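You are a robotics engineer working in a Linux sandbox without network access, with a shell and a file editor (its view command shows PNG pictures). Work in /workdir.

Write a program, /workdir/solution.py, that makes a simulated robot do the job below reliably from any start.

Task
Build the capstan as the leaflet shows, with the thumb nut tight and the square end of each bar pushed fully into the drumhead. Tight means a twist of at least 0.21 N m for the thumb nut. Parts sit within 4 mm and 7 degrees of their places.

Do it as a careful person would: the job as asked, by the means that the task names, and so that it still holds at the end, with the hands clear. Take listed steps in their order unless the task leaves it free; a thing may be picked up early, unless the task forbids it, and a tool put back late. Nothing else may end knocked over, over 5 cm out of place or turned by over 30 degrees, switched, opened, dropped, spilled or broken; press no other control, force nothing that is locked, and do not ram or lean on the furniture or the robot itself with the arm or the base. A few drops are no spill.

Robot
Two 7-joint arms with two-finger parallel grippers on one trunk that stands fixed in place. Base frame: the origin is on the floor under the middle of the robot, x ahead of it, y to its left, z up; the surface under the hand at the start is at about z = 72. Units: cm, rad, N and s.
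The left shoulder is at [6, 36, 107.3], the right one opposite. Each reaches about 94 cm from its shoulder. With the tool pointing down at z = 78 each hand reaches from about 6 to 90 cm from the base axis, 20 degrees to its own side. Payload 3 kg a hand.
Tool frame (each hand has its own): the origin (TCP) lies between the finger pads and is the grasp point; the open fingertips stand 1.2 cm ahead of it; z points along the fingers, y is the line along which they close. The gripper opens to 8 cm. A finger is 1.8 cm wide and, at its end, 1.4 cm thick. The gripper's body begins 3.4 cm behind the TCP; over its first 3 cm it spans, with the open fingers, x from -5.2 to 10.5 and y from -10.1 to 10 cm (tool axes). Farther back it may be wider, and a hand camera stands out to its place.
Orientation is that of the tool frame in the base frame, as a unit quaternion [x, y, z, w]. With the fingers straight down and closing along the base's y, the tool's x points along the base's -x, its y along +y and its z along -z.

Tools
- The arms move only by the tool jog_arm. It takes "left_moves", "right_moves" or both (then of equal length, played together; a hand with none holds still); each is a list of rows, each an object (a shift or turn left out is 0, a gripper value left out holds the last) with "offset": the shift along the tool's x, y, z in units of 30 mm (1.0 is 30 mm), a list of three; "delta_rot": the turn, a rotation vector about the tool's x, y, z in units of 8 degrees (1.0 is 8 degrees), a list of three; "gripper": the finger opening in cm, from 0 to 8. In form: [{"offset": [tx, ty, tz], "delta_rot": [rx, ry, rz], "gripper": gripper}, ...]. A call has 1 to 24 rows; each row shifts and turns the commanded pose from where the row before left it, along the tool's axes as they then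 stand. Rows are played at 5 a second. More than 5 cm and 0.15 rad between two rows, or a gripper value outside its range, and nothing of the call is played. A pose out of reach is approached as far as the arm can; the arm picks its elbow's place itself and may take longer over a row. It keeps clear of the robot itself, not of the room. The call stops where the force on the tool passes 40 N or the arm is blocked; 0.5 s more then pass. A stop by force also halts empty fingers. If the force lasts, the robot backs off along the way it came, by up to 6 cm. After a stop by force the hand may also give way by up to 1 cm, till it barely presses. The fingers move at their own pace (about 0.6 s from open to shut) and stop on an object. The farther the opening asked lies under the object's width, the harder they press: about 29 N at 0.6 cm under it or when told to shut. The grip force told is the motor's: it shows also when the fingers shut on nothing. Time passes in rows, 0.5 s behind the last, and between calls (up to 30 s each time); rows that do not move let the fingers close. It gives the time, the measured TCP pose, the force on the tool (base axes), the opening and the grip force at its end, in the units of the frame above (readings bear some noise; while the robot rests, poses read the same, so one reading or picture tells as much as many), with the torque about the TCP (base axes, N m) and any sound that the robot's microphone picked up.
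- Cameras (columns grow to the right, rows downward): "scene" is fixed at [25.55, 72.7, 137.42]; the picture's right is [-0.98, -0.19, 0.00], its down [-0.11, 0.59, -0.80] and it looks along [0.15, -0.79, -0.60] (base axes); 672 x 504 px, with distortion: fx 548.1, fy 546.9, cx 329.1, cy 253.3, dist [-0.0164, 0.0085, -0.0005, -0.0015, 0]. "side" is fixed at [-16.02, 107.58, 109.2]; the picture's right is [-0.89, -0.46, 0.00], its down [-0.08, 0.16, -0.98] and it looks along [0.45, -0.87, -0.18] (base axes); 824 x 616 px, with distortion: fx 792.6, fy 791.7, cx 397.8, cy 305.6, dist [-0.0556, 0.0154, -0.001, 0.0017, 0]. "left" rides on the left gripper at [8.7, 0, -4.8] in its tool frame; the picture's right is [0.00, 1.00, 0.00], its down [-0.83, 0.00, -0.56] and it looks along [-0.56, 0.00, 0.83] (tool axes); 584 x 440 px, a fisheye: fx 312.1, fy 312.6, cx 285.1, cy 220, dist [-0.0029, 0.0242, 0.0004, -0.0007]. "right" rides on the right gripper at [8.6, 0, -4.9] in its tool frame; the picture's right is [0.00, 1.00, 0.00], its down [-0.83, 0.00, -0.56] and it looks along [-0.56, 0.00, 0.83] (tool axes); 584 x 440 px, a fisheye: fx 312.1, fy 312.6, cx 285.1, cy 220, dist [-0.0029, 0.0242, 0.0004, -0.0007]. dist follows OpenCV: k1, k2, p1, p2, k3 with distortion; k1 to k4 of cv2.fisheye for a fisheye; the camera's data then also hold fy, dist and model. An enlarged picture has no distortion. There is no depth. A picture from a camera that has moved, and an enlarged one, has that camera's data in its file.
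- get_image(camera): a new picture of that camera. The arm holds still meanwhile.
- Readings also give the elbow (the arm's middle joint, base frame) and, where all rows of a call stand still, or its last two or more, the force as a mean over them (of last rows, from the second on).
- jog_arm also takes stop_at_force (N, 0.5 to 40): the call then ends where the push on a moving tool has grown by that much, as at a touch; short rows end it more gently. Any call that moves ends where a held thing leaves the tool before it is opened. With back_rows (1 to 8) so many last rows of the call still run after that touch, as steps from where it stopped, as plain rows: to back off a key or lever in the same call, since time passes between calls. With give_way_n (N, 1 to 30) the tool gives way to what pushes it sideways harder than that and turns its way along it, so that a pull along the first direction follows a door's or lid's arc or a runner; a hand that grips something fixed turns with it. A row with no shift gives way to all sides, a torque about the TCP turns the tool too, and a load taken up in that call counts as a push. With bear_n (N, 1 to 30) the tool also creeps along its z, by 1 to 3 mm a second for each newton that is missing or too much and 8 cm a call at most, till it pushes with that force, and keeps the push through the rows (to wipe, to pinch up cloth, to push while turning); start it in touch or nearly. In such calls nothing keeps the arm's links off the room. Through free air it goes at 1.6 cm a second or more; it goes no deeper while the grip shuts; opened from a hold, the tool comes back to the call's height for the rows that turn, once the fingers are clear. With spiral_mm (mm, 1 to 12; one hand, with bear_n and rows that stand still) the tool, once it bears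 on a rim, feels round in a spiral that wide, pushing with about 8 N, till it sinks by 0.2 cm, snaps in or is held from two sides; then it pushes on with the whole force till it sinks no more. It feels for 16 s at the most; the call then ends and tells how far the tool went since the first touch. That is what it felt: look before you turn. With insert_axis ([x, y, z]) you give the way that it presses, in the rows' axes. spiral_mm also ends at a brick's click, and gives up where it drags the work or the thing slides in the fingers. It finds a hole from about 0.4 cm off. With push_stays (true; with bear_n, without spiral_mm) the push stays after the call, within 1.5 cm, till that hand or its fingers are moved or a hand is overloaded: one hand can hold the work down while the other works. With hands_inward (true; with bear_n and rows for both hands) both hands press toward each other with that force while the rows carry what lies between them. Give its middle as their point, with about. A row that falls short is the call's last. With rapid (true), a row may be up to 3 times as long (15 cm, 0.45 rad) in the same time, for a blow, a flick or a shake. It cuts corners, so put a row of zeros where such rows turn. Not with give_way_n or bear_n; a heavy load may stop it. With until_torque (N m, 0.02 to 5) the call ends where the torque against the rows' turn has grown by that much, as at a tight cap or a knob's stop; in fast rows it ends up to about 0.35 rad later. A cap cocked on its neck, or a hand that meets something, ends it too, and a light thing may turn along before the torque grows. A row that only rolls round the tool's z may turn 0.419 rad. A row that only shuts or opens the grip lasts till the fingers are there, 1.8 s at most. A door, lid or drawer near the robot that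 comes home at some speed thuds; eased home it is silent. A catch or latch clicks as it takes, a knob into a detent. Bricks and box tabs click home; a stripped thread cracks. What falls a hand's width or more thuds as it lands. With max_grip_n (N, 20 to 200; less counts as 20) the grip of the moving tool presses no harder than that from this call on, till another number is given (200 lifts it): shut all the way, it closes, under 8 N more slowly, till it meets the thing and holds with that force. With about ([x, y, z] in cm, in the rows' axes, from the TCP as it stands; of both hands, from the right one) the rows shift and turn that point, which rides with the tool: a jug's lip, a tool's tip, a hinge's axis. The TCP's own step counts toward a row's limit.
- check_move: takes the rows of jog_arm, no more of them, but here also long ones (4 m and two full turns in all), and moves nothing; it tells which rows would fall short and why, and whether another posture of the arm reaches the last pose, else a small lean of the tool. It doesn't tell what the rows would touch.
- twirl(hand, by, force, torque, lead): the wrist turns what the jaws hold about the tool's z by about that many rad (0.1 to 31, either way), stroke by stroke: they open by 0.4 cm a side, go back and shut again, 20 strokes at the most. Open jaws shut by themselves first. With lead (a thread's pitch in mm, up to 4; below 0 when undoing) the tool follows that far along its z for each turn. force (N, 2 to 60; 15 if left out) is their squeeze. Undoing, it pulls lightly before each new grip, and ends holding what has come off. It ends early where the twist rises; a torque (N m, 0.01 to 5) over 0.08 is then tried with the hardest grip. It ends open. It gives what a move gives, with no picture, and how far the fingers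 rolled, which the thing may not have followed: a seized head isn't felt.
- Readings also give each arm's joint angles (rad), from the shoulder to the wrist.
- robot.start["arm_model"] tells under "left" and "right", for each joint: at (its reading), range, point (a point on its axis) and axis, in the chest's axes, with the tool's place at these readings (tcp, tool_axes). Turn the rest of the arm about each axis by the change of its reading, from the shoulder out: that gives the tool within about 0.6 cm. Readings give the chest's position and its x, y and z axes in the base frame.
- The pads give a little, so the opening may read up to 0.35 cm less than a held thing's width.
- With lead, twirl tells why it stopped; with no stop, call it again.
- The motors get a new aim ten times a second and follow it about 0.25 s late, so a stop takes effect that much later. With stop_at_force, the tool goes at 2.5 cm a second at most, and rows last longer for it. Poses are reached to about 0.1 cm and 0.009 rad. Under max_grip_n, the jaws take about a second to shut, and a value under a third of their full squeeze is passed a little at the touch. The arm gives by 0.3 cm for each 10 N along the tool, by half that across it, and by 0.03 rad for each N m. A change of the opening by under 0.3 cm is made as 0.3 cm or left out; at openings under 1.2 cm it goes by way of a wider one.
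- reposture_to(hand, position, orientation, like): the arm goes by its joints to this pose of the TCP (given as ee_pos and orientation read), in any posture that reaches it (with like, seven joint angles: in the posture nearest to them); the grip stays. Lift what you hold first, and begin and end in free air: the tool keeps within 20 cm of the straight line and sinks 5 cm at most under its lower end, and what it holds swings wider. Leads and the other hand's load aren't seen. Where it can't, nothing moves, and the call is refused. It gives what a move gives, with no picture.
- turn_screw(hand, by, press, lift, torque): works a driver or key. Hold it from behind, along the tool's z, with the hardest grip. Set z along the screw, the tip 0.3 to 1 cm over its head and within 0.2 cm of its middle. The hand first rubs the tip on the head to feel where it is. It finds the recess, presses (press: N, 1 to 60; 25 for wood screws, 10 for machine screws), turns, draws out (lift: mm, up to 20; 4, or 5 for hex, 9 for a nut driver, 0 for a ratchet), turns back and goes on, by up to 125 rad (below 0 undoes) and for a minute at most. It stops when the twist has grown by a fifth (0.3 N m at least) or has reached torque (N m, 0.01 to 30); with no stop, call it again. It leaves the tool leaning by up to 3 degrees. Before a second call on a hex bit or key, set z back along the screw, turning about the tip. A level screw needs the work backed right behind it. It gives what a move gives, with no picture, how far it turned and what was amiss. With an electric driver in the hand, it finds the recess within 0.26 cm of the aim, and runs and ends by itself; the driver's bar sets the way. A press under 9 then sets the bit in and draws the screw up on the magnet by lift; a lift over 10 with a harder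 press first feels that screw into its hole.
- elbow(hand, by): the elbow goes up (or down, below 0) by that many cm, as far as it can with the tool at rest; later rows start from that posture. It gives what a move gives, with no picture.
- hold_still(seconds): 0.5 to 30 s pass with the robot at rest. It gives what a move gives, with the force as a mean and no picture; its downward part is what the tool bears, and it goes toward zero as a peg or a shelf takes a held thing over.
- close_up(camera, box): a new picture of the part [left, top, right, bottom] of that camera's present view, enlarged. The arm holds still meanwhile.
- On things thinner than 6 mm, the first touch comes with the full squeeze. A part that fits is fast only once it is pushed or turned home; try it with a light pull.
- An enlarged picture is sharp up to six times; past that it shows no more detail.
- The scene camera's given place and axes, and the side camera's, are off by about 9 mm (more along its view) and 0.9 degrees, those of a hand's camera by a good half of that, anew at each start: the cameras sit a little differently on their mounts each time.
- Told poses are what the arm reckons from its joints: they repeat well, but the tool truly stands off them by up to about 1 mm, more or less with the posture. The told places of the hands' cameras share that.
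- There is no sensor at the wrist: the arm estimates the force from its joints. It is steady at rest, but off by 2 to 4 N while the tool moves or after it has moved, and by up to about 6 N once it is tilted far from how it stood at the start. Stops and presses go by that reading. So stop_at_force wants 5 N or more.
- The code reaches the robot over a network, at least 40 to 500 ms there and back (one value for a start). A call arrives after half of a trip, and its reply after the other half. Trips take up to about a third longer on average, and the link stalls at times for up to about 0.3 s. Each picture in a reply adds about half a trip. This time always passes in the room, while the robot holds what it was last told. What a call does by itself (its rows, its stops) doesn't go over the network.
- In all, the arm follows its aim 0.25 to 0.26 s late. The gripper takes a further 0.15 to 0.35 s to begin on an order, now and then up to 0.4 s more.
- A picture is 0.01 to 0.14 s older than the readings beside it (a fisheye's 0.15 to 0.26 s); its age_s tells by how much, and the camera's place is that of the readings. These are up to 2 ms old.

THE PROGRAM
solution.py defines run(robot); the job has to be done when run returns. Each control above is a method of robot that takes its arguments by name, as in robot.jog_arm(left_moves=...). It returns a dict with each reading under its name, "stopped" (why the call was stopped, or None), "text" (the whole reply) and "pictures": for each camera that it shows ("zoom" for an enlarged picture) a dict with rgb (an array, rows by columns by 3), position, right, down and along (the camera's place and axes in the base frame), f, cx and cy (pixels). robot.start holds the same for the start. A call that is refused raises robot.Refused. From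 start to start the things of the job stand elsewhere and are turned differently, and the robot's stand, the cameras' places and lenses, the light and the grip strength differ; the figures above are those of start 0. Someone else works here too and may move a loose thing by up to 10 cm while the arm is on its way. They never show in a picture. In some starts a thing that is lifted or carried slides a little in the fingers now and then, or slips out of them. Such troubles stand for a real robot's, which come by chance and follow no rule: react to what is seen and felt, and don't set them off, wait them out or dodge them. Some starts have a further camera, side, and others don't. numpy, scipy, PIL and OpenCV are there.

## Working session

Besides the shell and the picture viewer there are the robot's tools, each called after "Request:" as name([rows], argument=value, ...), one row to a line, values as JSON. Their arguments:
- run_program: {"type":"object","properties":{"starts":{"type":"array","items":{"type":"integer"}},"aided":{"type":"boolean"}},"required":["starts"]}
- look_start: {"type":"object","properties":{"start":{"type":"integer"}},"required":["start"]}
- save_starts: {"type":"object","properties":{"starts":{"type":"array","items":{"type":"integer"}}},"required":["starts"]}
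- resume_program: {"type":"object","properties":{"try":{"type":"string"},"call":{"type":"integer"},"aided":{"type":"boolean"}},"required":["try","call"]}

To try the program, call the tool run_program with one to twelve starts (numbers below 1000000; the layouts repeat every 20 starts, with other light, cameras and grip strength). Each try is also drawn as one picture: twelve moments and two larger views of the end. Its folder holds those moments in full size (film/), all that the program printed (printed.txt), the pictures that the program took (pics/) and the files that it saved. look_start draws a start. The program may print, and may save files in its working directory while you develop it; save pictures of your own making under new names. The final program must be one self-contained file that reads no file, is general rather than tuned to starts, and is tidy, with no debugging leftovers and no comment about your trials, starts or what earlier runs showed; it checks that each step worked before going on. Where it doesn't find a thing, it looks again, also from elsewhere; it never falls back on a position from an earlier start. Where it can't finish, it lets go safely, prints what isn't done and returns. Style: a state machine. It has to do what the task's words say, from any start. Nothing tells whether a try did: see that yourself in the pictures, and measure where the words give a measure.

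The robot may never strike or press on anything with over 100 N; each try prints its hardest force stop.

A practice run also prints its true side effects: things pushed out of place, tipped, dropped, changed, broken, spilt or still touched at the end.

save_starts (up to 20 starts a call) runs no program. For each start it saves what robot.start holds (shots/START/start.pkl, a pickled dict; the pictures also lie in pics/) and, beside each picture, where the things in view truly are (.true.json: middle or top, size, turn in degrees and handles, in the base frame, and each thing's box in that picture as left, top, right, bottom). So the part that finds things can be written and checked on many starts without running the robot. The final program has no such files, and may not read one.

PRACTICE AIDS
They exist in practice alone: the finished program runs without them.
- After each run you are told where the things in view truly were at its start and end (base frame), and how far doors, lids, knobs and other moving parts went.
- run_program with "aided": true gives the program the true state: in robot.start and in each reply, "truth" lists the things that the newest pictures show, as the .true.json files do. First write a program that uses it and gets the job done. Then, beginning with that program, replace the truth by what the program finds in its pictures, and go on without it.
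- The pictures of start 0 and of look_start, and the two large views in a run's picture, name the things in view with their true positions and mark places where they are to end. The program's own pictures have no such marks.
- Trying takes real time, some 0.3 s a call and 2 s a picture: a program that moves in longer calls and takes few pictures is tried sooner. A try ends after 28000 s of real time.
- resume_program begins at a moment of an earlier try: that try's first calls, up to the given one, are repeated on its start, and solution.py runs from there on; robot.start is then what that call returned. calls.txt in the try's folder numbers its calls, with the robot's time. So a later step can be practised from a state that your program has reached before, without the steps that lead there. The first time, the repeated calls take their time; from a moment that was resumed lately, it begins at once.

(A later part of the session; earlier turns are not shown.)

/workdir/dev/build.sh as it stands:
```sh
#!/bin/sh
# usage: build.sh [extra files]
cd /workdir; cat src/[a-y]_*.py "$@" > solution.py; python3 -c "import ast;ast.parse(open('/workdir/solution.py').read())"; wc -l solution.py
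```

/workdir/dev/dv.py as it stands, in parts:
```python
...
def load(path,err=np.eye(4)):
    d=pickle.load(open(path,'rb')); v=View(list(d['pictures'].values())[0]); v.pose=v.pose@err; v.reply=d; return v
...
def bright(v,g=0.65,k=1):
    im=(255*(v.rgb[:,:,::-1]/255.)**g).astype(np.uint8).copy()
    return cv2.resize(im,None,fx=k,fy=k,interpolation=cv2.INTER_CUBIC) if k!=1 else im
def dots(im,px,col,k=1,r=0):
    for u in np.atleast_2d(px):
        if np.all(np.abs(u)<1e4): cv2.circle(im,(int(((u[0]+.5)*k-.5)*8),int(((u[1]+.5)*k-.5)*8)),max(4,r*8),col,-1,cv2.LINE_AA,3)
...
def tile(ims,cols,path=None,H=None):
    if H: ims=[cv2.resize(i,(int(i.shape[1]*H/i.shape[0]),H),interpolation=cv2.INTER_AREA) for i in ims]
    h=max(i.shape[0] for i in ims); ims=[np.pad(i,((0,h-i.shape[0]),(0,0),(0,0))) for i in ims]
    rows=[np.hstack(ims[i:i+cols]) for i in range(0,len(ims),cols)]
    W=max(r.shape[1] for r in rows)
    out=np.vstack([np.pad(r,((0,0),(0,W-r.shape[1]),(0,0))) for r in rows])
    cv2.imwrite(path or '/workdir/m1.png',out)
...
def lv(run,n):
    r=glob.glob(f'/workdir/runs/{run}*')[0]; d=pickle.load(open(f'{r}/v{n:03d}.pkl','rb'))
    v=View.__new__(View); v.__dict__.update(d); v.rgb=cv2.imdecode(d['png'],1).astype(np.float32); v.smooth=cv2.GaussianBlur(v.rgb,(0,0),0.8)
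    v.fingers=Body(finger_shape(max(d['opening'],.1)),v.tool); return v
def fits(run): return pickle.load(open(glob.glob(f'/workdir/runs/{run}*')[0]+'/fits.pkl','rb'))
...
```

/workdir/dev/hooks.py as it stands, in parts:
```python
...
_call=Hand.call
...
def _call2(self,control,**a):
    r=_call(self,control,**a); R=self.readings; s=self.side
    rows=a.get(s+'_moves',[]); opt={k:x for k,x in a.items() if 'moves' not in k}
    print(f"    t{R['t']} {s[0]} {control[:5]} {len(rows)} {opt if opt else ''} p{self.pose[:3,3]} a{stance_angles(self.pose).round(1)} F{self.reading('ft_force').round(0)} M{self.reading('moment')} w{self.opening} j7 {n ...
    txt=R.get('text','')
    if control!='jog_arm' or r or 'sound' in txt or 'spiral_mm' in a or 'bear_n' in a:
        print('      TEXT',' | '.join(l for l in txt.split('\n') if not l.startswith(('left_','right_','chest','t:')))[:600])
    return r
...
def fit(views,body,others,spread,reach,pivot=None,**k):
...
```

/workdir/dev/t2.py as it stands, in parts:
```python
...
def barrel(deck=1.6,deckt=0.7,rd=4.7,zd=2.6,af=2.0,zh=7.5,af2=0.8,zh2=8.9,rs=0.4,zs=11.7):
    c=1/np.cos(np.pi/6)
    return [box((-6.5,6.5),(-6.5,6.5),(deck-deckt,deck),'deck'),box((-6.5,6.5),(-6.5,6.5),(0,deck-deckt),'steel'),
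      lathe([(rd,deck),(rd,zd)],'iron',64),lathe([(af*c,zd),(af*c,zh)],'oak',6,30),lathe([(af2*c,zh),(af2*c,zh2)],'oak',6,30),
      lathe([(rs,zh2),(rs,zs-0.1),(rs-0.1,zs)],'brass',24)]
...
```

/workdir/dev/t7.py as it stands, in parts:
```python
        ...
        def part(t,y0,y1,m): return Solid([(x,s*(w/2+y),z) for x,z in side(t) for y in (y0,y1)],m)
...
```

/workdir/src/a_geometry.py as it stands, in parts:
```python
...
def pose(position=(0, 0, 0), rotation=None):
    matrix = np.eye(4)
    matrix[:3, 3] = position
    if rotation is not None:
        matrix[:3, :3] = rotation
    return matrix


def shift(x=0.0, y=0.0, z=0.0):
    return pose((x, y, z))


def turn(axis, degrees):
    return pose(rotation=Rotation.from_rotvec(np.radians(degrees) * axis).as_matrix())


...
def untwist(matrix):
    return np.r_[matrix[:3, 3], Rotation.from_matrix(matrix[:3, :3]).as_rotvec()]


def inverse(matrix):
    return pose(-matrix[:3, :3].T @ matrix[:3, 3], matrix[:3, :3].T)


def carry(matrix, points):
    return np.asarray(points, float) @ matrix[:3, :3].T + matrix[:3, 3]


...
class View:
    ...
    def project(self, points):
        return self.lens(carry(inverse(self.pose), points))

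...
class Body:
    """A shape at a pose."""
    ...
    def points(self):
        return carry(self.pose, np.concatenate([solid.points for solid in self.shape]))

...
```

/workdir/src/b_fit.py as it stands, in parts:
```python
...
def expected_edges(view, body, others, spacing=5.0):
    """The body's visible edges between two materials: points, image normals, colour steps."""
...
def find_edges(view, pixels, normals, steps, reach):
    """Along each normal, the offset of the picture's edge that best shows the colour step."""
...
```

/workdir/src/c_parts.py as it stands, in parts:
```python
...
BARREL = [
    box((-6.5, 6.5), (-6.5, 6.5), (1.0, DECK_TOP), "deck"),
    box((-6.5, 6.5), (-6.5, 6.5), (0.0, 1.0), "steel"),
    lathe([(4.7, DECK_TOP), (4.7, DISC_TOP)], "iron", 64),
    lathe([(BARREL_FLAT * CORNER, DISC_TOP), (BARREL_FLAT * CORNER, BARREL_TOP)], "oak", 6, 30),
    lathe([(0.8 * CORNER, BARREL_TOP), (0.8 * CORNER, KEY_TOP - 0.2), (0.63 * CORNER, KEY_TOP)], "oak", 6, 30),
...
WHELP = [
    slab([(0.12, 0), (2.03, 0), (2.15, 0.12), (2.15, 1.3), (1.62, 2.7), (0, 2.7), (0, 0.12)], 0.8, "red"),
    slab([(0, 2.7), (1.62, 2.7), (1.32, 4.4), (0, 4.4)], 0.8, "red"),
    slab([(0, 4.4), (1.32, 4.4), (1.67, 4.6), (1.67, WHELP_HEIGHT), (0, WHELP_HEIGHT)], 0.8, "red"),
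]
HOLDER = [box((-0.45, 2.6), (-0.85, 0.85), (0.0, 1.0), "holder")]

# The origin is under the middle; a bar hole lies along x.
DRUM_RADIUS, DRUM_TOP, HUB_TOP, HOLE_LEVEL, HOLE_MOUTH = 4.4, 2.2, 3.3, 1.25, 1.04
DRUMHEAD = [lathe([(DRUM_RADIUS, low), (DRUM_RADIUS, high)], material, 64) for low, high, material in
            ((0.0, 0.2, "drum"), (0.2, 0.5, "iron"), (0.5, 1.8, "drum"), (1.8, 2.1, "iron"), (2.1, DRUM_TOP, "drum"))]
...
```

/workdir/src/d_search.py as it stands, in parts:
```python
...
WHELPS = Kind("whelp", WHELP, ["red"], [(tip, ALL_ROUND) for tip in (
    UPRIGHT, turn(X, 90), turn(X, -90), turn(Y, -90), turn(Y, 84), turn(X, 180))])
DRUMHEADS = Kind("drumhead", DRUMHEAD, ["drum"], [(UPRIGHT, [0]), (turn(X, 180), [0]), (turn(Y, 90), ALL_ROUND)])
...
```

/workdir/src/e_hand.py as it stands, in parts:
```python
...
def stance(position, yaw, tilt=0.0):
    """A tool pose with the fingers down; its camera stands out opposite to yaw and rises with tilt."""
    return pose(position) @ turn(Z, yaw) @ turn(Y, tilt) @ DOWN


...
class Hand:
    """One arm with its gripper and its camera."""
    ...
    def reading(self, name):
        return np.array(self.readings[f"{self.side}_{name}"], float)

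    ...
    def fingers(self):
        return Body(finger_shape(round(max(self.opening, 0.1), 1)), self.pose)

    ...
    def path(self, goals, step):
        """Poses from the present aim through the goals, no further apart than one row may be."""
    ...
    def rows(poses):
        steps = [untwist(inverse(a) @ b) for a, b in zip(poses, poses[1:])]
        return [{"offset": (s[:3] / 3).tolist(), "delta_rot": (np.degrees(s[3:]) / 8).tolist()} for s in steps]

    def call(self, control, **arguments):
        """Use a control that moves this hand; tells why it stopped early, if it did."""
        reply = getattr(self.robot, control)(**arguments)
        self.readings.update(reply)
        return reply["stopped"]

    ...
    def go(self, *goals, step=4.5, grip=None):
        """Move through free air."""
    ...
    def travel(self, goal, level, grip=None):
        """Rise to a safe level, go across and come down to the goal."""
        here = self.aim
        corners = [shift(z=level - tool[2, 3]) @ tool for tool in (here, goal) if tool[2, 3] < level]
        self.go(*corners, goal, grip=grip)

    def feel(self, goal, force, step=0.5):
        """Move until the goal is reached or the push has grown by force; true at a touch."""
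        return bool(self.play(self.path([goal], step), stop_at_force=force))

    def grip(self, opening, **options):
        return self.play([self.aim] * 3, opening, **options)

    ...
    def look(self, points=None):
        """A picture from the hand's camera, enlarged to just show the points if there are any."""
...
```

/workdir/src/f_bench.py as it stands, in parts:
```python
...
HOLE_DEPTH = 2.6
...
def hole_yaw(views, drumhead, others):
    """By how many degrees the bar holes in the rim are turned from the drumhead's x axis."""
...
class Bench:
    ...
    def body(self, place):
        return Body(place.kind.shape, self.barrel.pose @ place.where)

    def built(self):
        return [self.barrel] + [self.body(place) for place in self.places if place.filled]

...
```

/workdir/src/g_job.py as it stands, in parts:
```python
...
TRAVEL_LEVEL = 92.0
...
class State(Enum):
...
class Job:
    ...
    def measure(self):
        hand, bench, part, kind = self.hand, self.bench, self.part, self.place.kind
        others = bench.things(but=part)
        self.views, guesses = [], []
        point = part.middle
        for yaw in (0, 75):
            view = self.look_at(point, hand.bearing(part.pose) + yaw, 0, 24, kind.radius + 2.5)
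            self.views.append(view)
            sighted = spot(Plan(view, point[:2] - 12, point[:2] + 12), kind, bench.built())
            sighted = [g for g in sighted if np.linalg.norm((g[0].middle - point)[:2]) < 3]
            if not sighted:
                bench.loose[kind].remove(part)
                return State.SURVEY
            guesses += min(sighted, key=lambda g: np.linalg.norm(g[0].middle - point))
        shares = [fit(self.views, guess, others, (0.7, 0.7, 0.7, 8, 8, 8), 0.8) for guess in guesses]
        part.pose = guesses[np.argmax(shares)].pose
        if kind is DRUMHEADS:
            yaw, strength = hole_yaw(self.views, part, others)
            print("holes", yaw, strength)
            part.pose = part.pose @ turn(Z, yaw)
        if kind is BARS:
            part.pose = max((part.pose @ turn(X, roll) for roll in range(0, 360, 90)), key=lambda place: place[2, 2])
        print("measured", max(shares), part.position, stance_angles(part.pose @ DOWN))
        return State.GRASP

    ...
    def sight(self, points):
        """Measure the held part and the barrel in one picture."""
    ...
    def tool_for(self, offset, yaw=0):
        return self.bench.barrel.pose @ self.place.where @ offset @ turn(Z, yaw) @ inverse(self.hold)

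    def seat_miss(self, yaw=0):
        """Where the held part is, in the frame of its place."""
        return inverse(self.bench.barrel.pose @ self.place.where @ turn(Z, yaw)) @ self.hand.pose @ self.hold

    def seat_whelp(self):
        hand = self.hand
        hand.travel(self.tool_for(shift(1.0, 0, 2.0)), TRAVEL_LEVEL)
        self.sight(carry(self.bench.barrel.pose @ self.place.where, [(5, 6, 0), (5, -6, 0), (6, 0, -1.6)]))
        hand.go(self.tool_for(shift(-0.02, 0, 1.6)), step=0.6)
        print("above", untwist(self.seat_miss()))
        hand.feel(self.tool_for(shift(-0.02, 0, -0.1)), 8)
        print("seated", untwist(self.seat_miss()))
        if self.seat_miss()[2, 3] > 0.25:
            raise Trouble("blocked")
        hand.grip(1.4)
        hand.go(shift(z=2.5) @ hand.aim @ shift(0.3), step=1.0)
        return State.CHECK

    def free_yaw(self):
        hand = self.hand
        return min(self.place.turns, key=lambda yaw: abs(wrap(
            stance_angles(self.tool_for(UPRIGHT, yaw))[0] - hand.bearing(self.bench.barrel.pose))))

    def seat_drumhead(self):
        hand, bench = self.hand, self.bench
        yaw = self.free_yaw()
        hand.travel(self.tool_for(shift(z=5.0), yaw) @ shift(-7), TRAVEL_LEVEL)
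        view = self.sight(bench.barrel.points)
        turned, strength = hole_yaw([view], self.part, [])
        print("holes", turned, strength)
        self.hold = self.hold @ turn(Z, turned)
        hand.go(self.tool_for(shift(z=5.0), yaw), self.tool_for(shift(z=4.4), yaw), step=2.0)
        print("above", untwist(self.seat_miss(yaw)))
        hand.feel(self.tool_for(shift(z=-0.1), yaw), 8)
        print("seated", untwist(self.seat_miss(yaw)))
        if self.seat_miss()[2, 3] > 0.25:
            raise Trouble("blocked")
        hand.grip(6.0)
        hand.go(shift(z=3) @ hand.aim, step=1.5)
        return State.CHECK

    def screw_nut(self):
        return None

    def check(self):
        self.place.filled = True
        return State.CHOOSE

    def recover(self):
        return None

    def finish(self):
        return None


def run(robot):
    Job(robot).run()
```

View /workdir/m1.png

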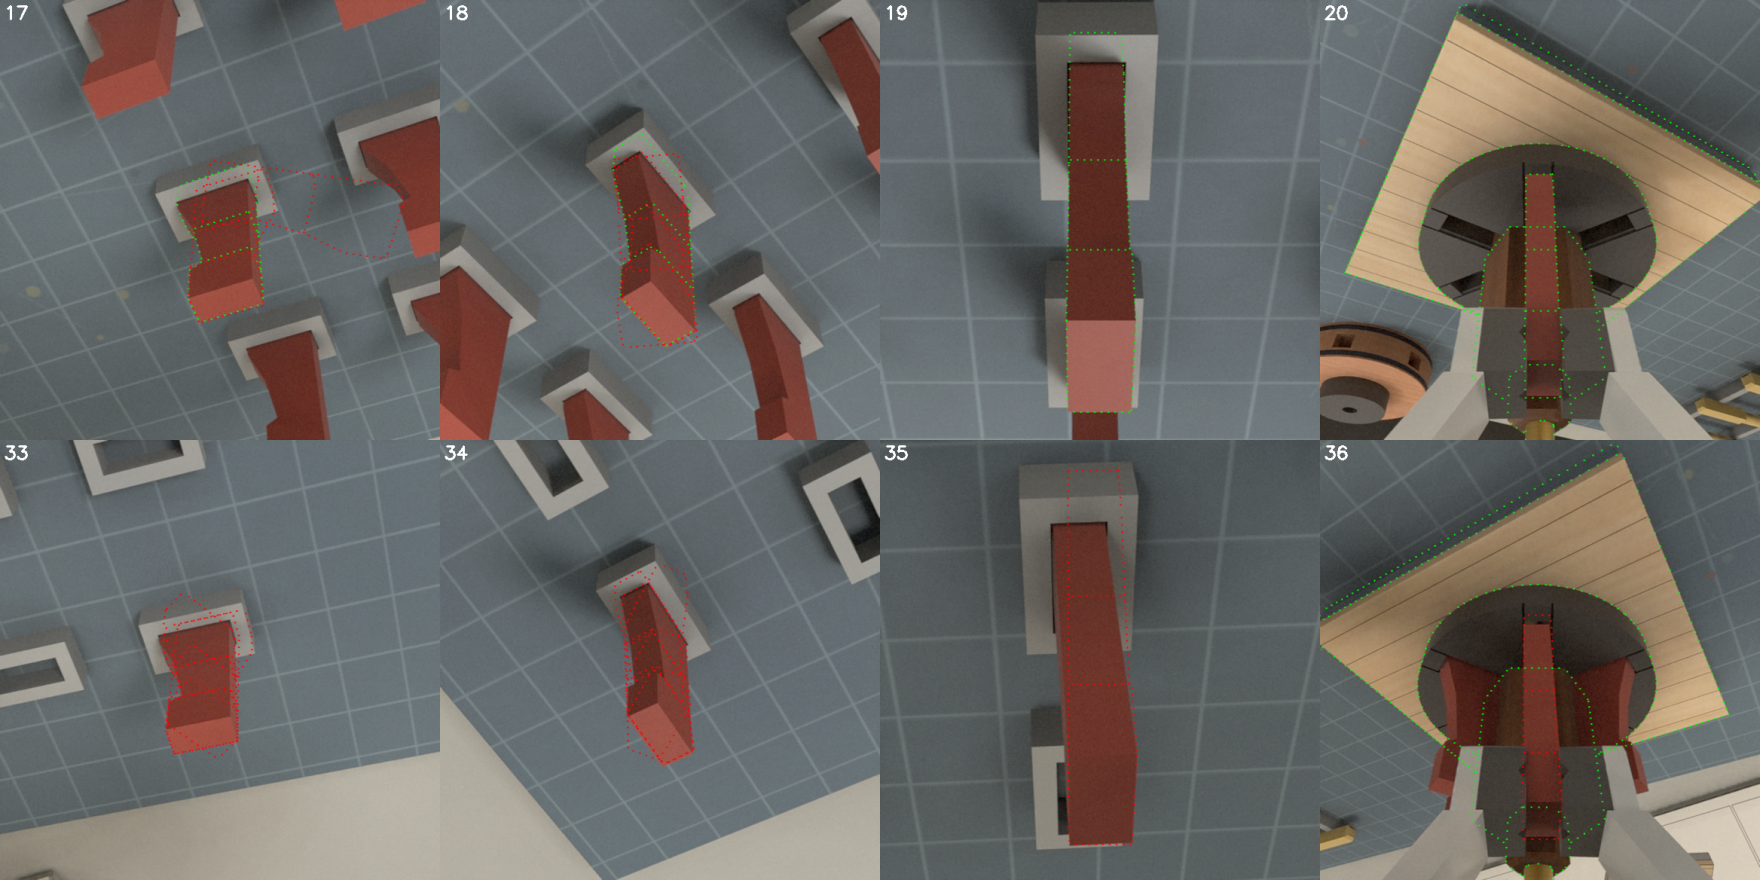

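```bash
cd /workdir; python3 - <<'E'
p='src/g_job.py'; s=open(p).read()
s=s.replace('''        shares = [fit(self.views, guess, others, (0.7, 0.7, 0.7, 8, 8, 8), 0.8) for guess in guesses]
        part.pose = guesses[np.argmax(shares)].pose
''','''        guesses += [Body(WHELP_IN_HOLDER, guess.pose) for guess in guesses if kind is WHELPS and guess.pose[2, 2] > 0.9]
        shares = [fit(self.views, guess, others, (0.7, 0.7, 0.7, 1, 1, 8), 0.8, pivot=pose(guess.middle)) for guess in guesses]
        best = guesses[np.argmax(shares)]
        part.pose = best.pose
        if best.shape is WHELP_IN_HOLDER:
            bench.stands.append(Body(HOLDER, best.pose))
''')
s=s.replace("hand.feel(self.tool_for(shift(-0.02, 0, -0.1)), 8)","hand.feel(self.tool_for(shift(-0.02, 0, 0.0)), 10, 0.2)")
s=s.replace("hand.feel(self.tool_for(shift(z=-0.1), yaw), 8)","hand.feel(self.tool_for(shift(z=0.0), yaw), 10, 0.2)")
s=s.replace('''    def screw_nut(self):
        return None
''','''    def screw_nut(self):
        hand, bench = self.hand, self.bench
        yaw = self.free_yaw()
        hand.travel(self.tool_for(shift(z=3.5), yaw) @ shift(-3), TRAVEL_LEVEL)
        view = self.sight(bench.barrel.points)
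        hand.go(self.tool_for(shift(z=2.0), yaw), self.tool_for(shift(z=1.1), yaw), step=1.5)
        print("above", untwist(self.seat_miss(yaw)))
        hand.feel(self.tool_for(shift(z=0.0), yaw), 6, 0.15)
        print("touch", untwist(self.seat_miss(yaw)))
        for _ in range(3):
            hand.call("twirl", hand=hand.side, by=16, force=25, torque=0.28, lead=1.25)
            hand.aim = hand.pose
            print("twirled", untwist(self.seat_miss(yaw)), {k: v for k, v in hand.readings.items() if not k.startswith(("left", "right", "chest", "arm", "pic", "text", "truth"))})
            if "twist" in hand.readings["text"]:
                break
        hand.go(shift(z=3) @ hand.aim, step=1.5)
        return State.CHECK

    def push_bar(self):
        hand, bench = self.hand, self.bench
        hand.travel(self.tool_for(shift(HOLE_DEPTH + 1.2, 2.2, 7.0)), 89.0)
        seat = next(place for place in bench.places if place.kind is DRUMHEADS)
        drum = bench.body(seat)
        view = self.sight(drum.points)
        drum = bench.body(seat)
        around = [view.fingers, self.part, *(b for b in bench.built() if b.shape is not DRUMHEAD)]
        fit([view], drum, around, (0.1, 0.1, 0.05, 0.2, 0.2, 0), 0.3)
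        turned, strength = hole_yaw([view], drum, around)
        print("holes", turned, strength)
        self.place.where = inverse(bench.barrel.pose) @ drum.pose @ turn(Z, turned) @ inverse(seat.where) @ self.place.where
        hand.go(self.tool_for(shift(HOLE_DEPTH + 1.2, 0, 3.0)), self.tool_for(shift(HOLE_DEPTH + 1.2)), self.tool_for(shift(HOLE_DEPTH + 0.4)), step=2.0)
        print("before", untwist(self.seat_miss()))
        hand.look(np.r_[drum.points, self.hand.fingers.points[:6]])
        for force in (8, 14):
            hand.feel(self.tool_for(shift(-0.4)), force, 0.2)
            print("pushed", untwist(self.seat_miss()))
        hand.grip(1.8)
        hand.go(shift(z=3) @ hand.aim, step=1.5)
        return State.CHECK
''')
open(p,'w').write(s)
p='src/c_parts.py'; s=open(p).read()
s=s.replace('''(0.0, 1.0), "holder")]
''','''(0.0, 1.0), "holder")]
WHELP_IN_HOLDER = WHELP + HOLDER
''',1)
open(p,'w').write(s)
p='dev/hooks.py'; s=open(p).read()
s=s.replace("if control!='jog_arm' or r or 'sound' in txt","if control!='jog_arm' or 'sound' in txt or 'heard' in txt")
s=s.replace(""", r or '')""",""", (r or '')[:110])""")
open(p,'w').write(s)
E
dev/build.sh dev/hooks.py
```

```text
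1220 solution.py
```

Request:
run_program(starts=[0])

```text
start 0: the program ran to its end; ended at 116 s after 66 calls; force stops 0; side effects: capstan whelp0 is still touched; picture: runs/010_start0/film.png
truly, at the start (base frame, cm): capstan whelp middle [55.5, 18.5, 75.8], turned -90.0 degrees; capstan whelp middle [55.5, 24.0, 75.8], turned -90.0 degrees; capstan whelp middle [49.5, 18.5, 75.8], turned -90.0 degrees; capstan whelp middle [49.5, 24.0, 75.8], turned -90.0 degrees; capstan whelp middle [43.5, 18.5, 75.8], turned -90.0 degrees; capstan whelp middle [43.5, 24.0, 75.8], turned -90.0 degrees; drumhead middle [31.8, 3.1, 74.5], turned 87.0 degrees; capstan bar middle [56.5, -24.0, 74.1], turned -90.0 degrees; capstan bar middle [52.3, -24.0, 74.1], turned -90.0 degrees; capstan bar middle [48.1, -24.0, 74.1], turned -90.0 degrees; capstan bar middle [43.9, -24.0, 74.1], turned -90.0 degrees; capstan bar middle [39.7, -24.0, 74.1], turned -90.0 degrees; capstan bar middle [35.5, -24.0, 74.1], turned -90.0 degrees; thumb nut middle [39.1, 31.1, 73.8], turned -21.0 degrees; capstan barrel middle [49.0, 0.0, 78.7], turned -90.0 degrees; capstan leaflet middle [78.0, -4.0, 85.3], turned -81.0 degrees
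truly, at the end (base frame, cm): capstan whelp middle [49.0, -2.9, 78.5], turned -90.0 degrees; capstan whelp middle [55.5, 24.0, 75.8], turned -90.0 degrees; capstan whelp middle [49.0, 2.9, 77.4], turned 90.0 degrees; capstan whelp middle [49.5, 24.0, 75.8], turned -90.0 degrees; capstan whelp middle [43.5, 18.5, 75.8], turned -90.0 degrees; capstan whelp middle [43.5, 24.0, 75.8], turned -90.0 degrees; drumhead middle [31.8, 3.1, 74.5], turned 87.0 degrees; capstan bar middle [56.5, -24.0, 74.1], turned -90.0 degrees; capstan bar middle [52.3, -24.0, 74.1], turned -90.0 degrees; capstan bar middle [48.1, -24.0, 74.1], turned -90.0 degrees; capstan bar middle [43.9, -24.0, 74.1], turned -90.0 degrees; capstan bar middle [39.7, -24.0, 74.1], turned -90.0 degrees; capstan bar middle [35.5, -24.0, 74.1], turned -90.0 degrees; thumb nut middle [39.1, 31.1, 73.8], turned -21.0 degrees; capstan barrel middle [49.0, 0.0, 78.7], turned -90.0 degrees; capstan board middle [46.0, 0.0, 72.9], turned -90.0 degrees
-0.3 -0.4 -0. ]
  fit#39 WHELP_IN_HOLDER [21, 22] share 0.27 at [55.27 19.51 72.8 ] d [ 0.19  0.07 -0.1 ] [ 0.1 -0.1 -2.1]
  fit#40 WHELP_IN_HOLDER [21, 22] share 0.21 at [56.1  19.52 72.73] d [ 0.04 -0.09 -0.17] [-0.   0.2  6.2]
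  fit#41 WHELP_IN_HOLDER [21, 22] share 0.20 at [56.21 19.27 73.11] d [ 0.32 -0.21  0.21] [-0.   0.1  1.5]
  fit#42 WHELP_IN_HOLDER [21, 22] share 0.16 at [54.75 18.28 73.18] d [-0.33  0.25  0.28] [-0.1 -0.  -4.6]
  fit#43 WHELP_IN_HOLDER [21, 22] share 0.19 at [55.47 17.95 72.82] d [-0.15 -0.09 -0.08] [-0.1  0.3  7.7]
  fit#44 WHELP_IN_HOLDER [21, 22] share 0.58 at [55.46 19.59 72.87] d [-0.14  0.02 -0.03] [-0.3 -0.4 -0. ]
  fit#45 WHELP_IN_HOLDER [21, 22] share 0.20 at [55.68 17.94 72.86] d [-0.13  0.21 -0.04] [-0.1  0.1 -6.6]
measured 0.6933333333333334 [55.49 19.64 72.87] [-89.93  -0.02   0.16]
    t103.0 l jog_a 8  p[55.46 18.03 82.15] a[90.2 -0.  -6.2] F[-2.  1. -3.] M[-0.03 -0.24  0.  ] w4.29 j7 99 
  look v023 left zoom
  fit#46 WHELP [23, 21, 22] share 0.55 at [55.42 19.67 73.03] d [-0.03 -0.07  0.15] [-0.1  1.3 -0.3]
  fit#47 WHELP [23] share 0.81 at [55.42 19.65 73.04] d [ 0.02 -0.    0.01] [-0. -0.  0.]
    t104.9 l jog_a 2  p[55.44 18.05 80.99] a[89.6  0.1 -7.1] F[-3.  1. -2.] M[-0.12 -0.34 -0.04] w2.2 j7 98 
    t106.5 l jog_a 5 {'stop_at_force': 10} p[55.45 18.27 78.79] a[89.6  0.2 -7.6] F[-2.  0. -1.] M[-0.05 -0.23  0.08] w2.2 j7 97 
hold planned [-0.05 -0.02  0.01  0.   -0.    0.  ]
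    t108.0 l jog_a 2  p[55.45 18.27 78.79] a[89.6  0.2 -7.6] F[-2.  0. -1.] M[-0.04 -0.25  0.08] w0.75 j7 97 
    t109.3 l jog_a 3  p[55.39 18.32 80.77] a[89.6  0.2 -7.6] F[-1.  1. -3.] M[-0.11 -0.16 -0.09] w0.75 j7 99 
    t112.5 l jog_a 13  p[48.93 -3.99 82.33] a[89.6 -0.1 -6.1] F[-1.  0. -3.] M[ 0.03 -0.26  0.  ] w0.75 j7 111 
  look v024 left zoom
  fit#48 WHELP [24] share 0.55 at [48.95 -2.88 76.52] d [ 0.12  0.03 -0.02] [ 0.2 -0.6  0.1]
hold seen [ 0.07  0.01 -0.01  0.01 -0.01  0.  ]
  fit#49 BARREL [24] share 0.80 at [48.94  0.01 72.95] d [-0.06  0.04  0.03] [ 0.1 -0.1  0. ]
    t114.1 l jog_a 3  p[48.96 -3.08 81.95] a[89.5  0.4 -6.7] F[-0. -3. -2.] M[ 0.09 -0.27 -0.08] w0.75 j7 110 
above [ 0.08  0.    1.6  -0.   -0.    0.  ]
    t116.0 l jog_a 9 {'stop_at_force': 10} p[49.07 -3.08 81.49] a[89.5  0.5 -6.8] F[-1. -0. -3.] M[-0.19 -0.24 -0.08] w0.75 j7 110 stopped in row 6 (left hand): the force on the tool changed by as much as was asked; the commanded pose now li
seated [ 0.07  0.1   1.14 -0.   -0.    0.  ]
SEAT_WHELP: blocked
```

```bash
cd /workdir/dev; cat >> dv.py <<'E'
def diag(v,body,others,g=0.6,k=1,mag=6):
    im=bright(v,g,k); p,n,st=expected_edges(v,body,others); px=v.project(carry(body.pose,p))
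    off,good=find_edges(v,px,n,st,6.0)
    for u,nn,o,gd in zip(px,n,off,good):
        dots(im,u,(0,255,0) if gd and abs(o)<1.5 else (0,255,255) if gd else (255,0,255),k,1)
        if gd: cv2.line(im,tuple(np.int32(u*k*8)),tuple(np.int32((u+mag*o*nn)*k*8)),(255,255,255),1,cv2.LINE_AA,3)
    return im
E
python3 - <<'E'
from dv import *
F=fits('010_'); ims=[]
for i,n in ((44,21),(44,22),(47,23),(48,24),(49,24)):
    name,vs,p0,p1,r=F[i]; v=lv('010_',n); b=Body(globals()[name],p1)
    oth=[v.fingers]+([Body(HOLDER,p1)] if i==47 else [Body(BARREL,F[49][3])] if i==48 else [Body(WHELP,F[48][3])] if i==49 else [])
    ims.append(diag(v,b,oth))
v=lv('010_',11); ims.append(diag(v,Body(BARREL,F[49][3]),[]))
tile(ims,3)
E
```

```text
(no output)
```

View /workdir/m1.png

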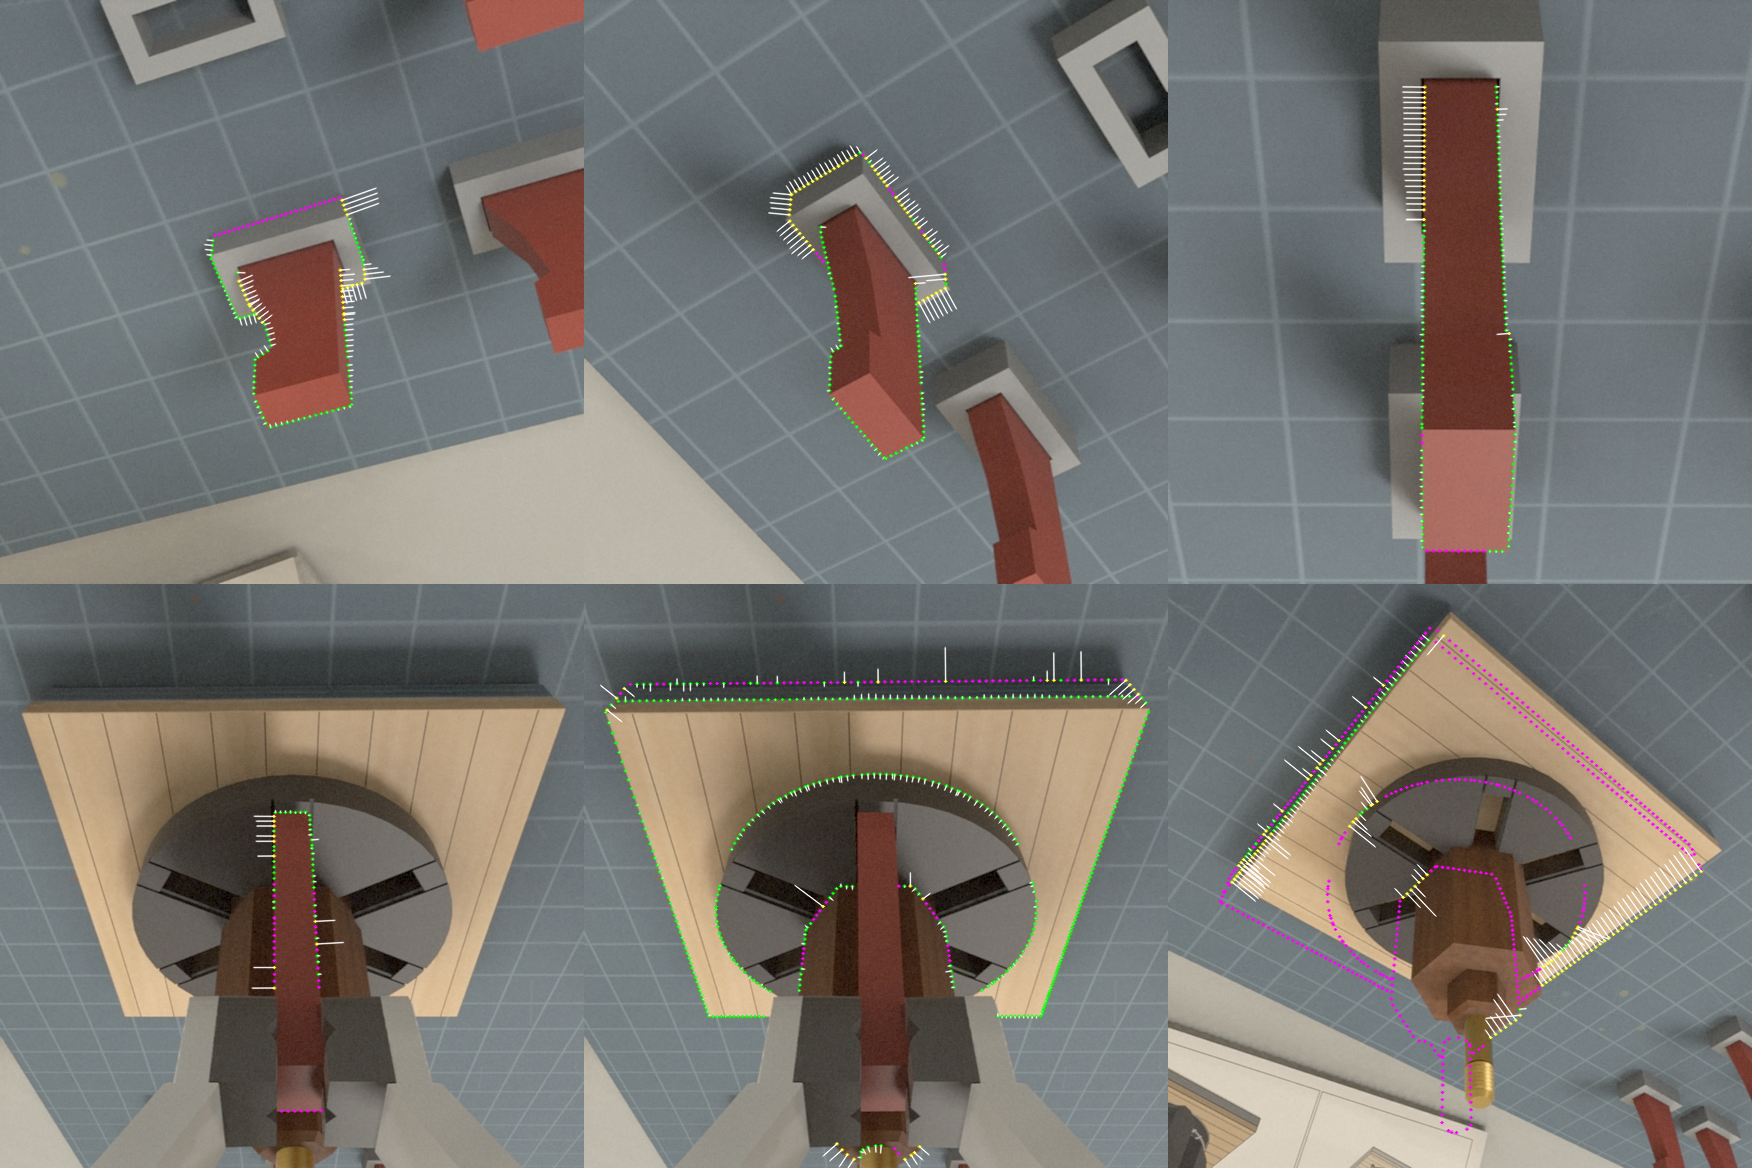

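```bash
cd /workdir; cat > dev/x2.py <<'E'
def run(robot):
    R=dict(robot.start); h=Hand(robot,R,'left'); log=[]
    rng=np.random.default_rng(0)
    def mv(goal,step=4.5,**k):
        ps=h.path([goal],step); rows=h.rows(ps+ps[-1:])
        for i in range(0,len(rows),24): _call(h,'jog_arm',left_moves=rows[i:i+24],**k)
        h.aim=goal; log.append((goal,h.pose,h.reading('joint angles'),h.reading('ft_force')))
    for yaw,tilt in ((0,0),(35,0),(89.6,-6)):
        g=stance((50,5,92),yaw,tilt); mv(g)
        for i in range(14): mv(pose(rng.uniform(-1,1,3))@g)
        g=h.aim
        for i in range(6): mv(shift(z=-0.7*(i+1))@g,0.2,stop_at_force=10)
        g=h.aim
        for i in range(12): mv(g@shift(y=0.02*(i+1)))
    _pk.dump(log,open('log.pkl','wb'))
E
dev/build.sh dev/hooks.py dev/x2.py
```

```text
1235 solution.py
```

Request:
run_program(starts=[0])

```text
start 0: the program ran to its end; ended at 118 s after 99 calls; force stops 0; side effects: none; picture: runs/011_start0/film.png
truly, at the start (base frame, cm): capstan whelp middle [55.5, 18.5, 75.8], turned -90.0 degrees; capstan whelp middle [55.5, 24.0, 75.8], turned -90.0 degrees; capstan whelp middle [49.5, 18.5, 75.8], turned -90.0 degrees; capstan whelp middle [49.5, 24.0, 75.8], turned -90.0 degrees; capstan whelp middle [43.5, 18.5, 75.8], turned -90.0 degrees; capstan whelp middle [43.5, 24.0, 75.8], turned -90.0 degrees; drumhead middle [31.8, 3.1, 74.5], turned 87.0 degrees; capstan bar middle [56.5, -24.0, 74.1], turned -90.0 degrees; capstan bar middle [52.3, -24.0, 74.1], turned -90.0 degrees; capstan bar middle [48.1, -24.0, 74.1], turned -90.0 degrees; capstan bar middle [43.9, -24.0, 74.1], turned -90.0 degrees; capstan bar middle [39.7, -24.0, 74.1], turned -90.0 degrees; capstan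 bar middle [35.5, -24.0, 74.1], turned -90.0 degrees; thumb nut middle [39.1, 31.1, 73.8], turned -21.0 degrees; capstan barrel middle [49.0, 0.0, 78.7], turned -90.0 degrees; capstan leaflet middle [78.0, -4.0, 85.3], turned -81.0 degrees
truly, at the end (base frame, cm): capstan whelp middle [55.5, 18.5, 75.8], turned -90.0 degrees; capstan whelp middle [55.5, 24.0, 75.8], turned -90.0 degrees; capstan whelp middle [49.5, 18.5, 75.8], turned -90.0 degrees; capstan whelp middle [49.5, 24.0, 75.8], turned -90.0 degrees; capstan whelp middle [43.5, 18.5, 75.8], turned -90.0 degrees; capstan whelp middle [43.5, 24.0, 75.8], turned -90.0 degrees; drumhead middle [31.8, 3.1, 74.5], turned 87.0 degrees; capstan bar middle [56.5, -24.0, 74.1], turned -90.0 degrees; capstan bar middle [52.3, -24.0, 74.1], turned -90.0 degrees; capstan bar middle [48.1, -24.0, 74.1], turned -90.0 degrees; capstan bar middle [43.9, -24.0, 74.1], turned -90.0 degrees; capstan bar middle [39.7, -24.0, 74.1], turned -90.0 degrees; capstan bar middle [35.5, -24.0, 74.1], turned -90.0 degrees; thumb nut middle [39.1, 31.1, 73.8], turned -21.0 degrees; capstan barrel middle [49.0, 0.0, 78.7], turned -90.0 degrees; capstan board middle [46.0, 0.0, 72.9], turned -90.0 degrees
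```

```bash
cd /workdir/dev; python3 - <<'E'
from dv import *
L=pickle.load(open(glob.glob('../runs/011*')[0]+'/log.pkl','rb'))
np.set_printoptions(precision=2)
for i,(g,p,j,f) in enumerate(L):
    d=untwist(inverse(g)@p)
    if i<33 and i%33>=21 or i>=33: print(i%33,'base',p[:3,3]-g[:3,3],'tool',d[:3],np.degrees(d[3:]).round(1),'p',p[:3,3])
E
```

```text
21 base [ 0.05 -0.03  0.12] tool [-0.05 -0.03 -0.12] [0. 0. 0.] p [49.77  5.13 87.56]
22 base [ 0.05 -0.04  0.12] tool [-0.05 -0.04 -0.12] [0. 0. 0.] p [49.77  5.14 87.56]
23 base [0.   0.04 0.12] tool [-0.    0.04 -0.12] [0. 0. 0.] p [49.72  5.24 87.56]
24 base [0.   0.01 0.12] tool [-0.    0.01 -0.12] [0. 0. 0.] p [49.72  5.23 87.56]
25 base [ 0.   -0.01  0.12] tool [-0.   -0.01 -0.12] [0. 0. 0.] p [49.72  5.23 87.56]
26 base [ 0.   -0.03  0.12] tool [-0.   -0.03 -0.12] [0. 0. 0.] p [49.72  5.23 87.56]
27 base [ 0.   -0.05  0.12] tool [-0.   -0.05 -0.12] [0. 0. 0.] p [49.72  5.23 87.56]
28 base [-0.01  0.02  0.12] tool [ 0.01  0.02 -0.12] [0. 0. 0.] p [49.71  5.32 87.56]
29 base [-0.01 -0.    0.12] tool [ 0.01 -0.   -0.12] [0. 0. 0.] p [49.71  5.32 87.56]
30 base [-0.01 -0.02  0.12] tool [ 0.01 -0.02 -0.12] [0. 0. 0.] p [49.71  5.32 87.56]
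31 base [-0.01 -0.04  0.12] tool [ 0.01 -0.04 -0.12] [0. 0. 0.] p [49.71  5.32 87.56]
32 base [-0.01 -0.06  0.12] tool [ 0.01 -0.06 -0.12] [0. 0. 0.] p [49.71  5.32 87.56]
0 base [0.02 0.02 0.05] tool [-0.03  0.   -0.05] [ 0.1 -0.1 -0.1] p [50.02  5.02 92.05]
1 base [0.03 0.01 0.09] tool [-0.03 -0.01 -0.09] [ 0.1 -0.1 -0. ] p [50.22  4.69 91.87]
2 base [-0.01  0.05  0.02] tool [-0.02  0.04 -0.02] [ 0.1 -0.1 -0. ] p [50.77  4.5  92.27]
3 base [-0.01  0.01  0.07] tool [-0.    0.02 -0.07] [ 0.1 -0.1 -0. ] p [49.16  5.68 92.64]
4 base [-0.01 -0.01  0.07] tool [ 0.01 -0.01 -0.07] [ 0.1 -0.1 -0. ] p [49.47  5.74 91.19]
5 base [-0.06 -0.01  0.09] tool [ 0.06  0.03 -0.09] [ 0.1 -0.1 -0. ] p [49.61  4.29 91.99]
6 base [0.04 0.04 0.03] tool [-0.05  0.01 -0.03] [ 0.1 -0.1 -0. ] p [50.63  4.5  91.13]
7 base [-0.01  0.04  0.08] tool [-0.02  0.04 -0.08] [ 0.1 -0.1 -0. ] p [49.8   4.44 91.26]
8 base [-0.    0.03  0.09] tool [-0.02  0.03 -0.09] [ 0.1 -0.1 -0. ] p [50.16  4.63 92.43]
9 base [-0.01  0.03  0.09] tool [-0.01  0.03 -0.09] [ 0.1 -0.1 -0. ] p [49.39  5.91 91.82]
10 base [0.05 0.   0.06] tool [-0.04 -0.03 -0.06] [ 0.1 -0.1 -0. ] p [49.26  5.26 92.91]
11 base [-0.03  0.    0.08] tool [ 0.02  0.02 -0.08] [ 0.1 -0.1 -0. ] p [49.85  5.91 92.08]
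12 base [-0.03 -0.03  0.05] tool [ 0.04 -0.01 -0.05] [ 0.1 -0.1 -0. ] p [49.82  5.21 93.04]
13 base [-0.03  0.02  0.04] tool [ 0.01  0.03 -0.04] [ 0.1 -0.1 -0. ] p [50.87  4.94 92.56]
14 base [-0.03 -0.05  0.05] tool [ 0.06 -0.02 -0.05] [ 0.1 -0.1 -0. ] p [49.96  5.01 92.62]
15 base [-0.03 -0.04  0.03] tool [ 0.05 -0.01 -0.03] [ 0.1 -0.1 -0. ] p [49.96  5.02 91.9 ]
16 base [-0.01 -0.03  0.11] tool [ 0.03 -0.01 -0.11] [ 0.1 -0.1 -0. ] p [49.98  5.03 91.28]
17 base [-0.   -0.02  0.11] tool [ 0.01 -0.01 -0.11] [ 0.1 -0.1 -0. ] p [49.99  5.04 90.58]
18 base [ 0.03 -0.02  0.11] tool [-0.01 -0.03 -0.11] [ 0.1 -0.1 -0. ] p [50.02  5.04 89.88]
19 base [ 0.04 -0.04  0.17] tool [-0.01 -0.05 -0.17] [ 0.1 -0.1 -0. ] p [50.03  5.02 89.24]
20 base [-0.03 -0.03  0.15] tool [ 0.04 -0.   -0.15] [ 0.1 -0.1 -0. ] p [49.96  5.03 88.52]
21 base [-0.04  0.05  0.16] tool [ 0.    0.07 -0.16] [ 0.1 -0.1 -0. ] p [49.94  5.13 88.53]
22 base [-0.03  0.03  0.16] tool [ 0.01  0.04 -0.16] [ 0.1 -0.1 -0. ] p [49.94  5.12 88.53]
23 base [-0.02  0.01  0.16] tool [ 0.01  0.02 -0.16] [ 0.1 -0.1 -0. ] p [49.94  5.12 88.53]
24 base [-0.01 -0.    0.16] tool [ 0.01  0.   -0.16] [ 0.1 -0.1 -0. ] p [49.94  5.12 88.53]
25 base [ 0.   -0.02  0.16] tool [ 0.01 -0.02 -0.16] [ 0.1 -0.1 -0. ] p [49.94  5.12 88.53]
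26 base [ 0.01 -0.04  0.16] tool [ 0.01 -0.04 -0.16] [ 0.1 -0.1 -0. ] p [49.94  5.12 88.53]
27 base [0.01 0.03 0.15] tool [-0.02  0.02 -0.15] [ 0.1 -0.1 -0. ] p [49.92  5.2  88.52]
28 base [0.01 0.01 0.14] tool [-0.01  0.   -0.14] [ 0.1 -0.1 -0. ] p [49.91  5.2  88.51]
29 base [ 0.02 -0.01  0.15] tool [-0.01 -0.02 -0.15] [ 0.1 -0.1 -0. ] p [49.91  5.2  88.52]
30 base [ 0.03 -0.02  0.15] tool [-0.01 -0.04 -0.15] [ 0.1 -0.1 -0. ] p [49.91  5.2  88.52]
31 base [-0.04 -0.05  0.14] tool [ 0.06 -0.02 -0.14] [ 0.1 -0.1 -0. ] p [49.83  5.19 88.51]
32 base [-0.02 -0.07  0.13] tool [ 0.05 -0.04 -0.13] [ 0.1 -0.1 -0. ] p [49.84  5.19 88.5 ]
0 base [-0.05 -0.03  0.11] tool [ 0.02  0.05 -0.11] [-0.1 -0.1 -0.1] p [49.95  4.97 92.11]
1 base [-0.03  0.01  0.13] tool [-0.02  0.03 -0.13] [-0.1 -0.1 -0.1] p [49.8   5.48 92.55]
2 base [-0.05  0.02  0.1 ] tool [-0.03  0.05 -0.1 ] [-0.1 -0.2  0. ] p [50.81  4.25 92.56]
3 base [-0.    0.    0.17] tool [-0.02  0.   -0.17] [-0.1 -0.1  0. ] p [50.85  5.94 91.2 ]
4 base [-0.04  0.04  0.13] tool [-0.05  0.04 -0.12] [-0.1 -0.1  0. ] p [50.69  6.   93.04]
5 base [-0.03 -0.05  0.17] tool [ 0.03  0.03 -0.17] [-0.1 -0.1  0. ] p [49.27  5.9  92.95]
6 base [-0.   -0.03  0.17] tool [ 0.01  0.   -0.17] [-0.1 -0.2  0. ] p [50.64  4.93 91.63]
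7 base [-0.03  0.01  0.09] tool [-0.02  0.03 -0.09] [-0.1 -0.1  0. ] p [50.57  5.86 91.62]
8 base [0.01 0.03 0.13] tool [-0.05 -0.01 -0.12] [-0.1 -0.1  0. ] p [50.09  4.92 92.99]
9 base [-0.   -0.03  0.09] tool [ 0.02  0.   -0.09] [ 0.1 -0.1  0. ] p [49.08  5.43 92.32]
10 base [-0.06  0.09  0.1 ] tool [-0.1   0.06 -0.09] [-0.1 -0.1  0. ] p [49.    5.53 91.13]
11 base [0.   0.05 0.13] tool [-0.07 -0.   -0.13] [-0.1 -0.1  0. ] p [50.52  5.08 92.99]
12 base [-0.03 -0.01  0.12] tool [ 0.    0.03 -0.12] [ 0.1 -0.1  0. ] p [49.1   5.67 91.25]
13 base [0.02 0.03 0.1 ] tool [-0.04 -0.02 -0.09] [-0.1 -0.2  0. ] p [49.71  4.89 93.03]
14 base [-0.05  0.01  0.07] tool [-0.02  0.05 -0.07] [-0.1 -0.2  0. ] p [50.07  4.53 91.55]
15 base [-0.01 -0.03  0.15] tool [ 0.01  0.01 -0.15] [-0.1 -0.1  0. ] p [50.11  4.49 90.93]
16 base [-0.02  0.01  0.12] tool [-0.02  0.02 -0.11] [-0.1 -0.2 -0.1] p [50.1   4.53 90.2 ]
17 base [-0.02 -0.02  0.2 ] tool [-0.    0.02 -0.2 ] [-0.1 -0.1  0. ] p [50.1   4.5  89.58]
18 base [-0.05 -0.06  0.15] tool [ 0.04  0.05 -0.15] [-0.1 -0.1  0. ] p [50.07  4.46 88.83]
19 base [-0.   -0.05  0.21] tool [ 0.03  0.   -0.21] [-0.1 -0.1  0. ] p [50.12  4.47 88.19]
20 base [-0.05 -0.08  0.21] tool [ 0.06  0.05 -0.21] [-0.1 -0.1  0. ] p [50.07  4.44 87.49]
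21 base [-0.03 -0.08  0.22] tool [ 0.06  0.03 -0.22] [-0.1 -0.1  0. ] p [50.07  4.44 87.5 ]
22 base [-0.01 -0.08  0.21] tool [ 0.06  0.01 -0.21] [-0.1 -0.1  0. ] p [50.07  4.44 87.49]
23 base [ 0.01 -0.08  0.21] tool [ 0.06 -0.01 -0.21] [-0.1 -0.1  0. ] p [50.07  4.44 87.49]
24 base [ 0.03 -0.08  0.22] tool [ 0.06 -0.03 -0.22] [-0.1 -0.1  0. ] p [50.07  4.44 87.5 ]
25 base [-0.03 -0.09  0.23] tool [ 0.06  0.03 -0.23] [-0.1 -0.1  0. ] p [49.99  4.43 87.51]
26 base [-0.01 -0.09  0.22] tool [ 0.07  0.01 -0.22] [-0.1 -0.1  0. ] p [49.99  4.43 87.5 ]
27 base [ 0.01 -0.09  0.22] tool [ 0.07 -0.01 -0.22] [-0.1 -0.1  0. ] p [49.99  4.43 87.5 ]
28 base [ 0.03 -0.09  0.22] tool [ 0.07 -0.03 -0.22] [-0.1 -0.1  0. ] p [49.99  4.43 87.5 ]
29 base [ 0.05 -0.08  0.22] tool [ 0.06 -0.05 -0.22] [-0.1 -0.1  0. ] p [49.99  4.44 87.5 ]
30 base [ 0.02 -0.06  0.22] tool [ 0.04 -0.02 -0.22] [-0.1 -0.1  0. ] p [49.94  4.46 87.5 ]
31 base [ 0.04 -0.06  0.21] tool [ 0.04 -0.04 -0.21] [-0.1 -0.1  0. ] p [49.94  4.46 87.49]
32 base [ 0.02 -0.09  0.22] tool [ 0.07 -0.02 -0.22] [-0.1 -0.1  0. ] p [49.9   4.43 87.5 ]
```

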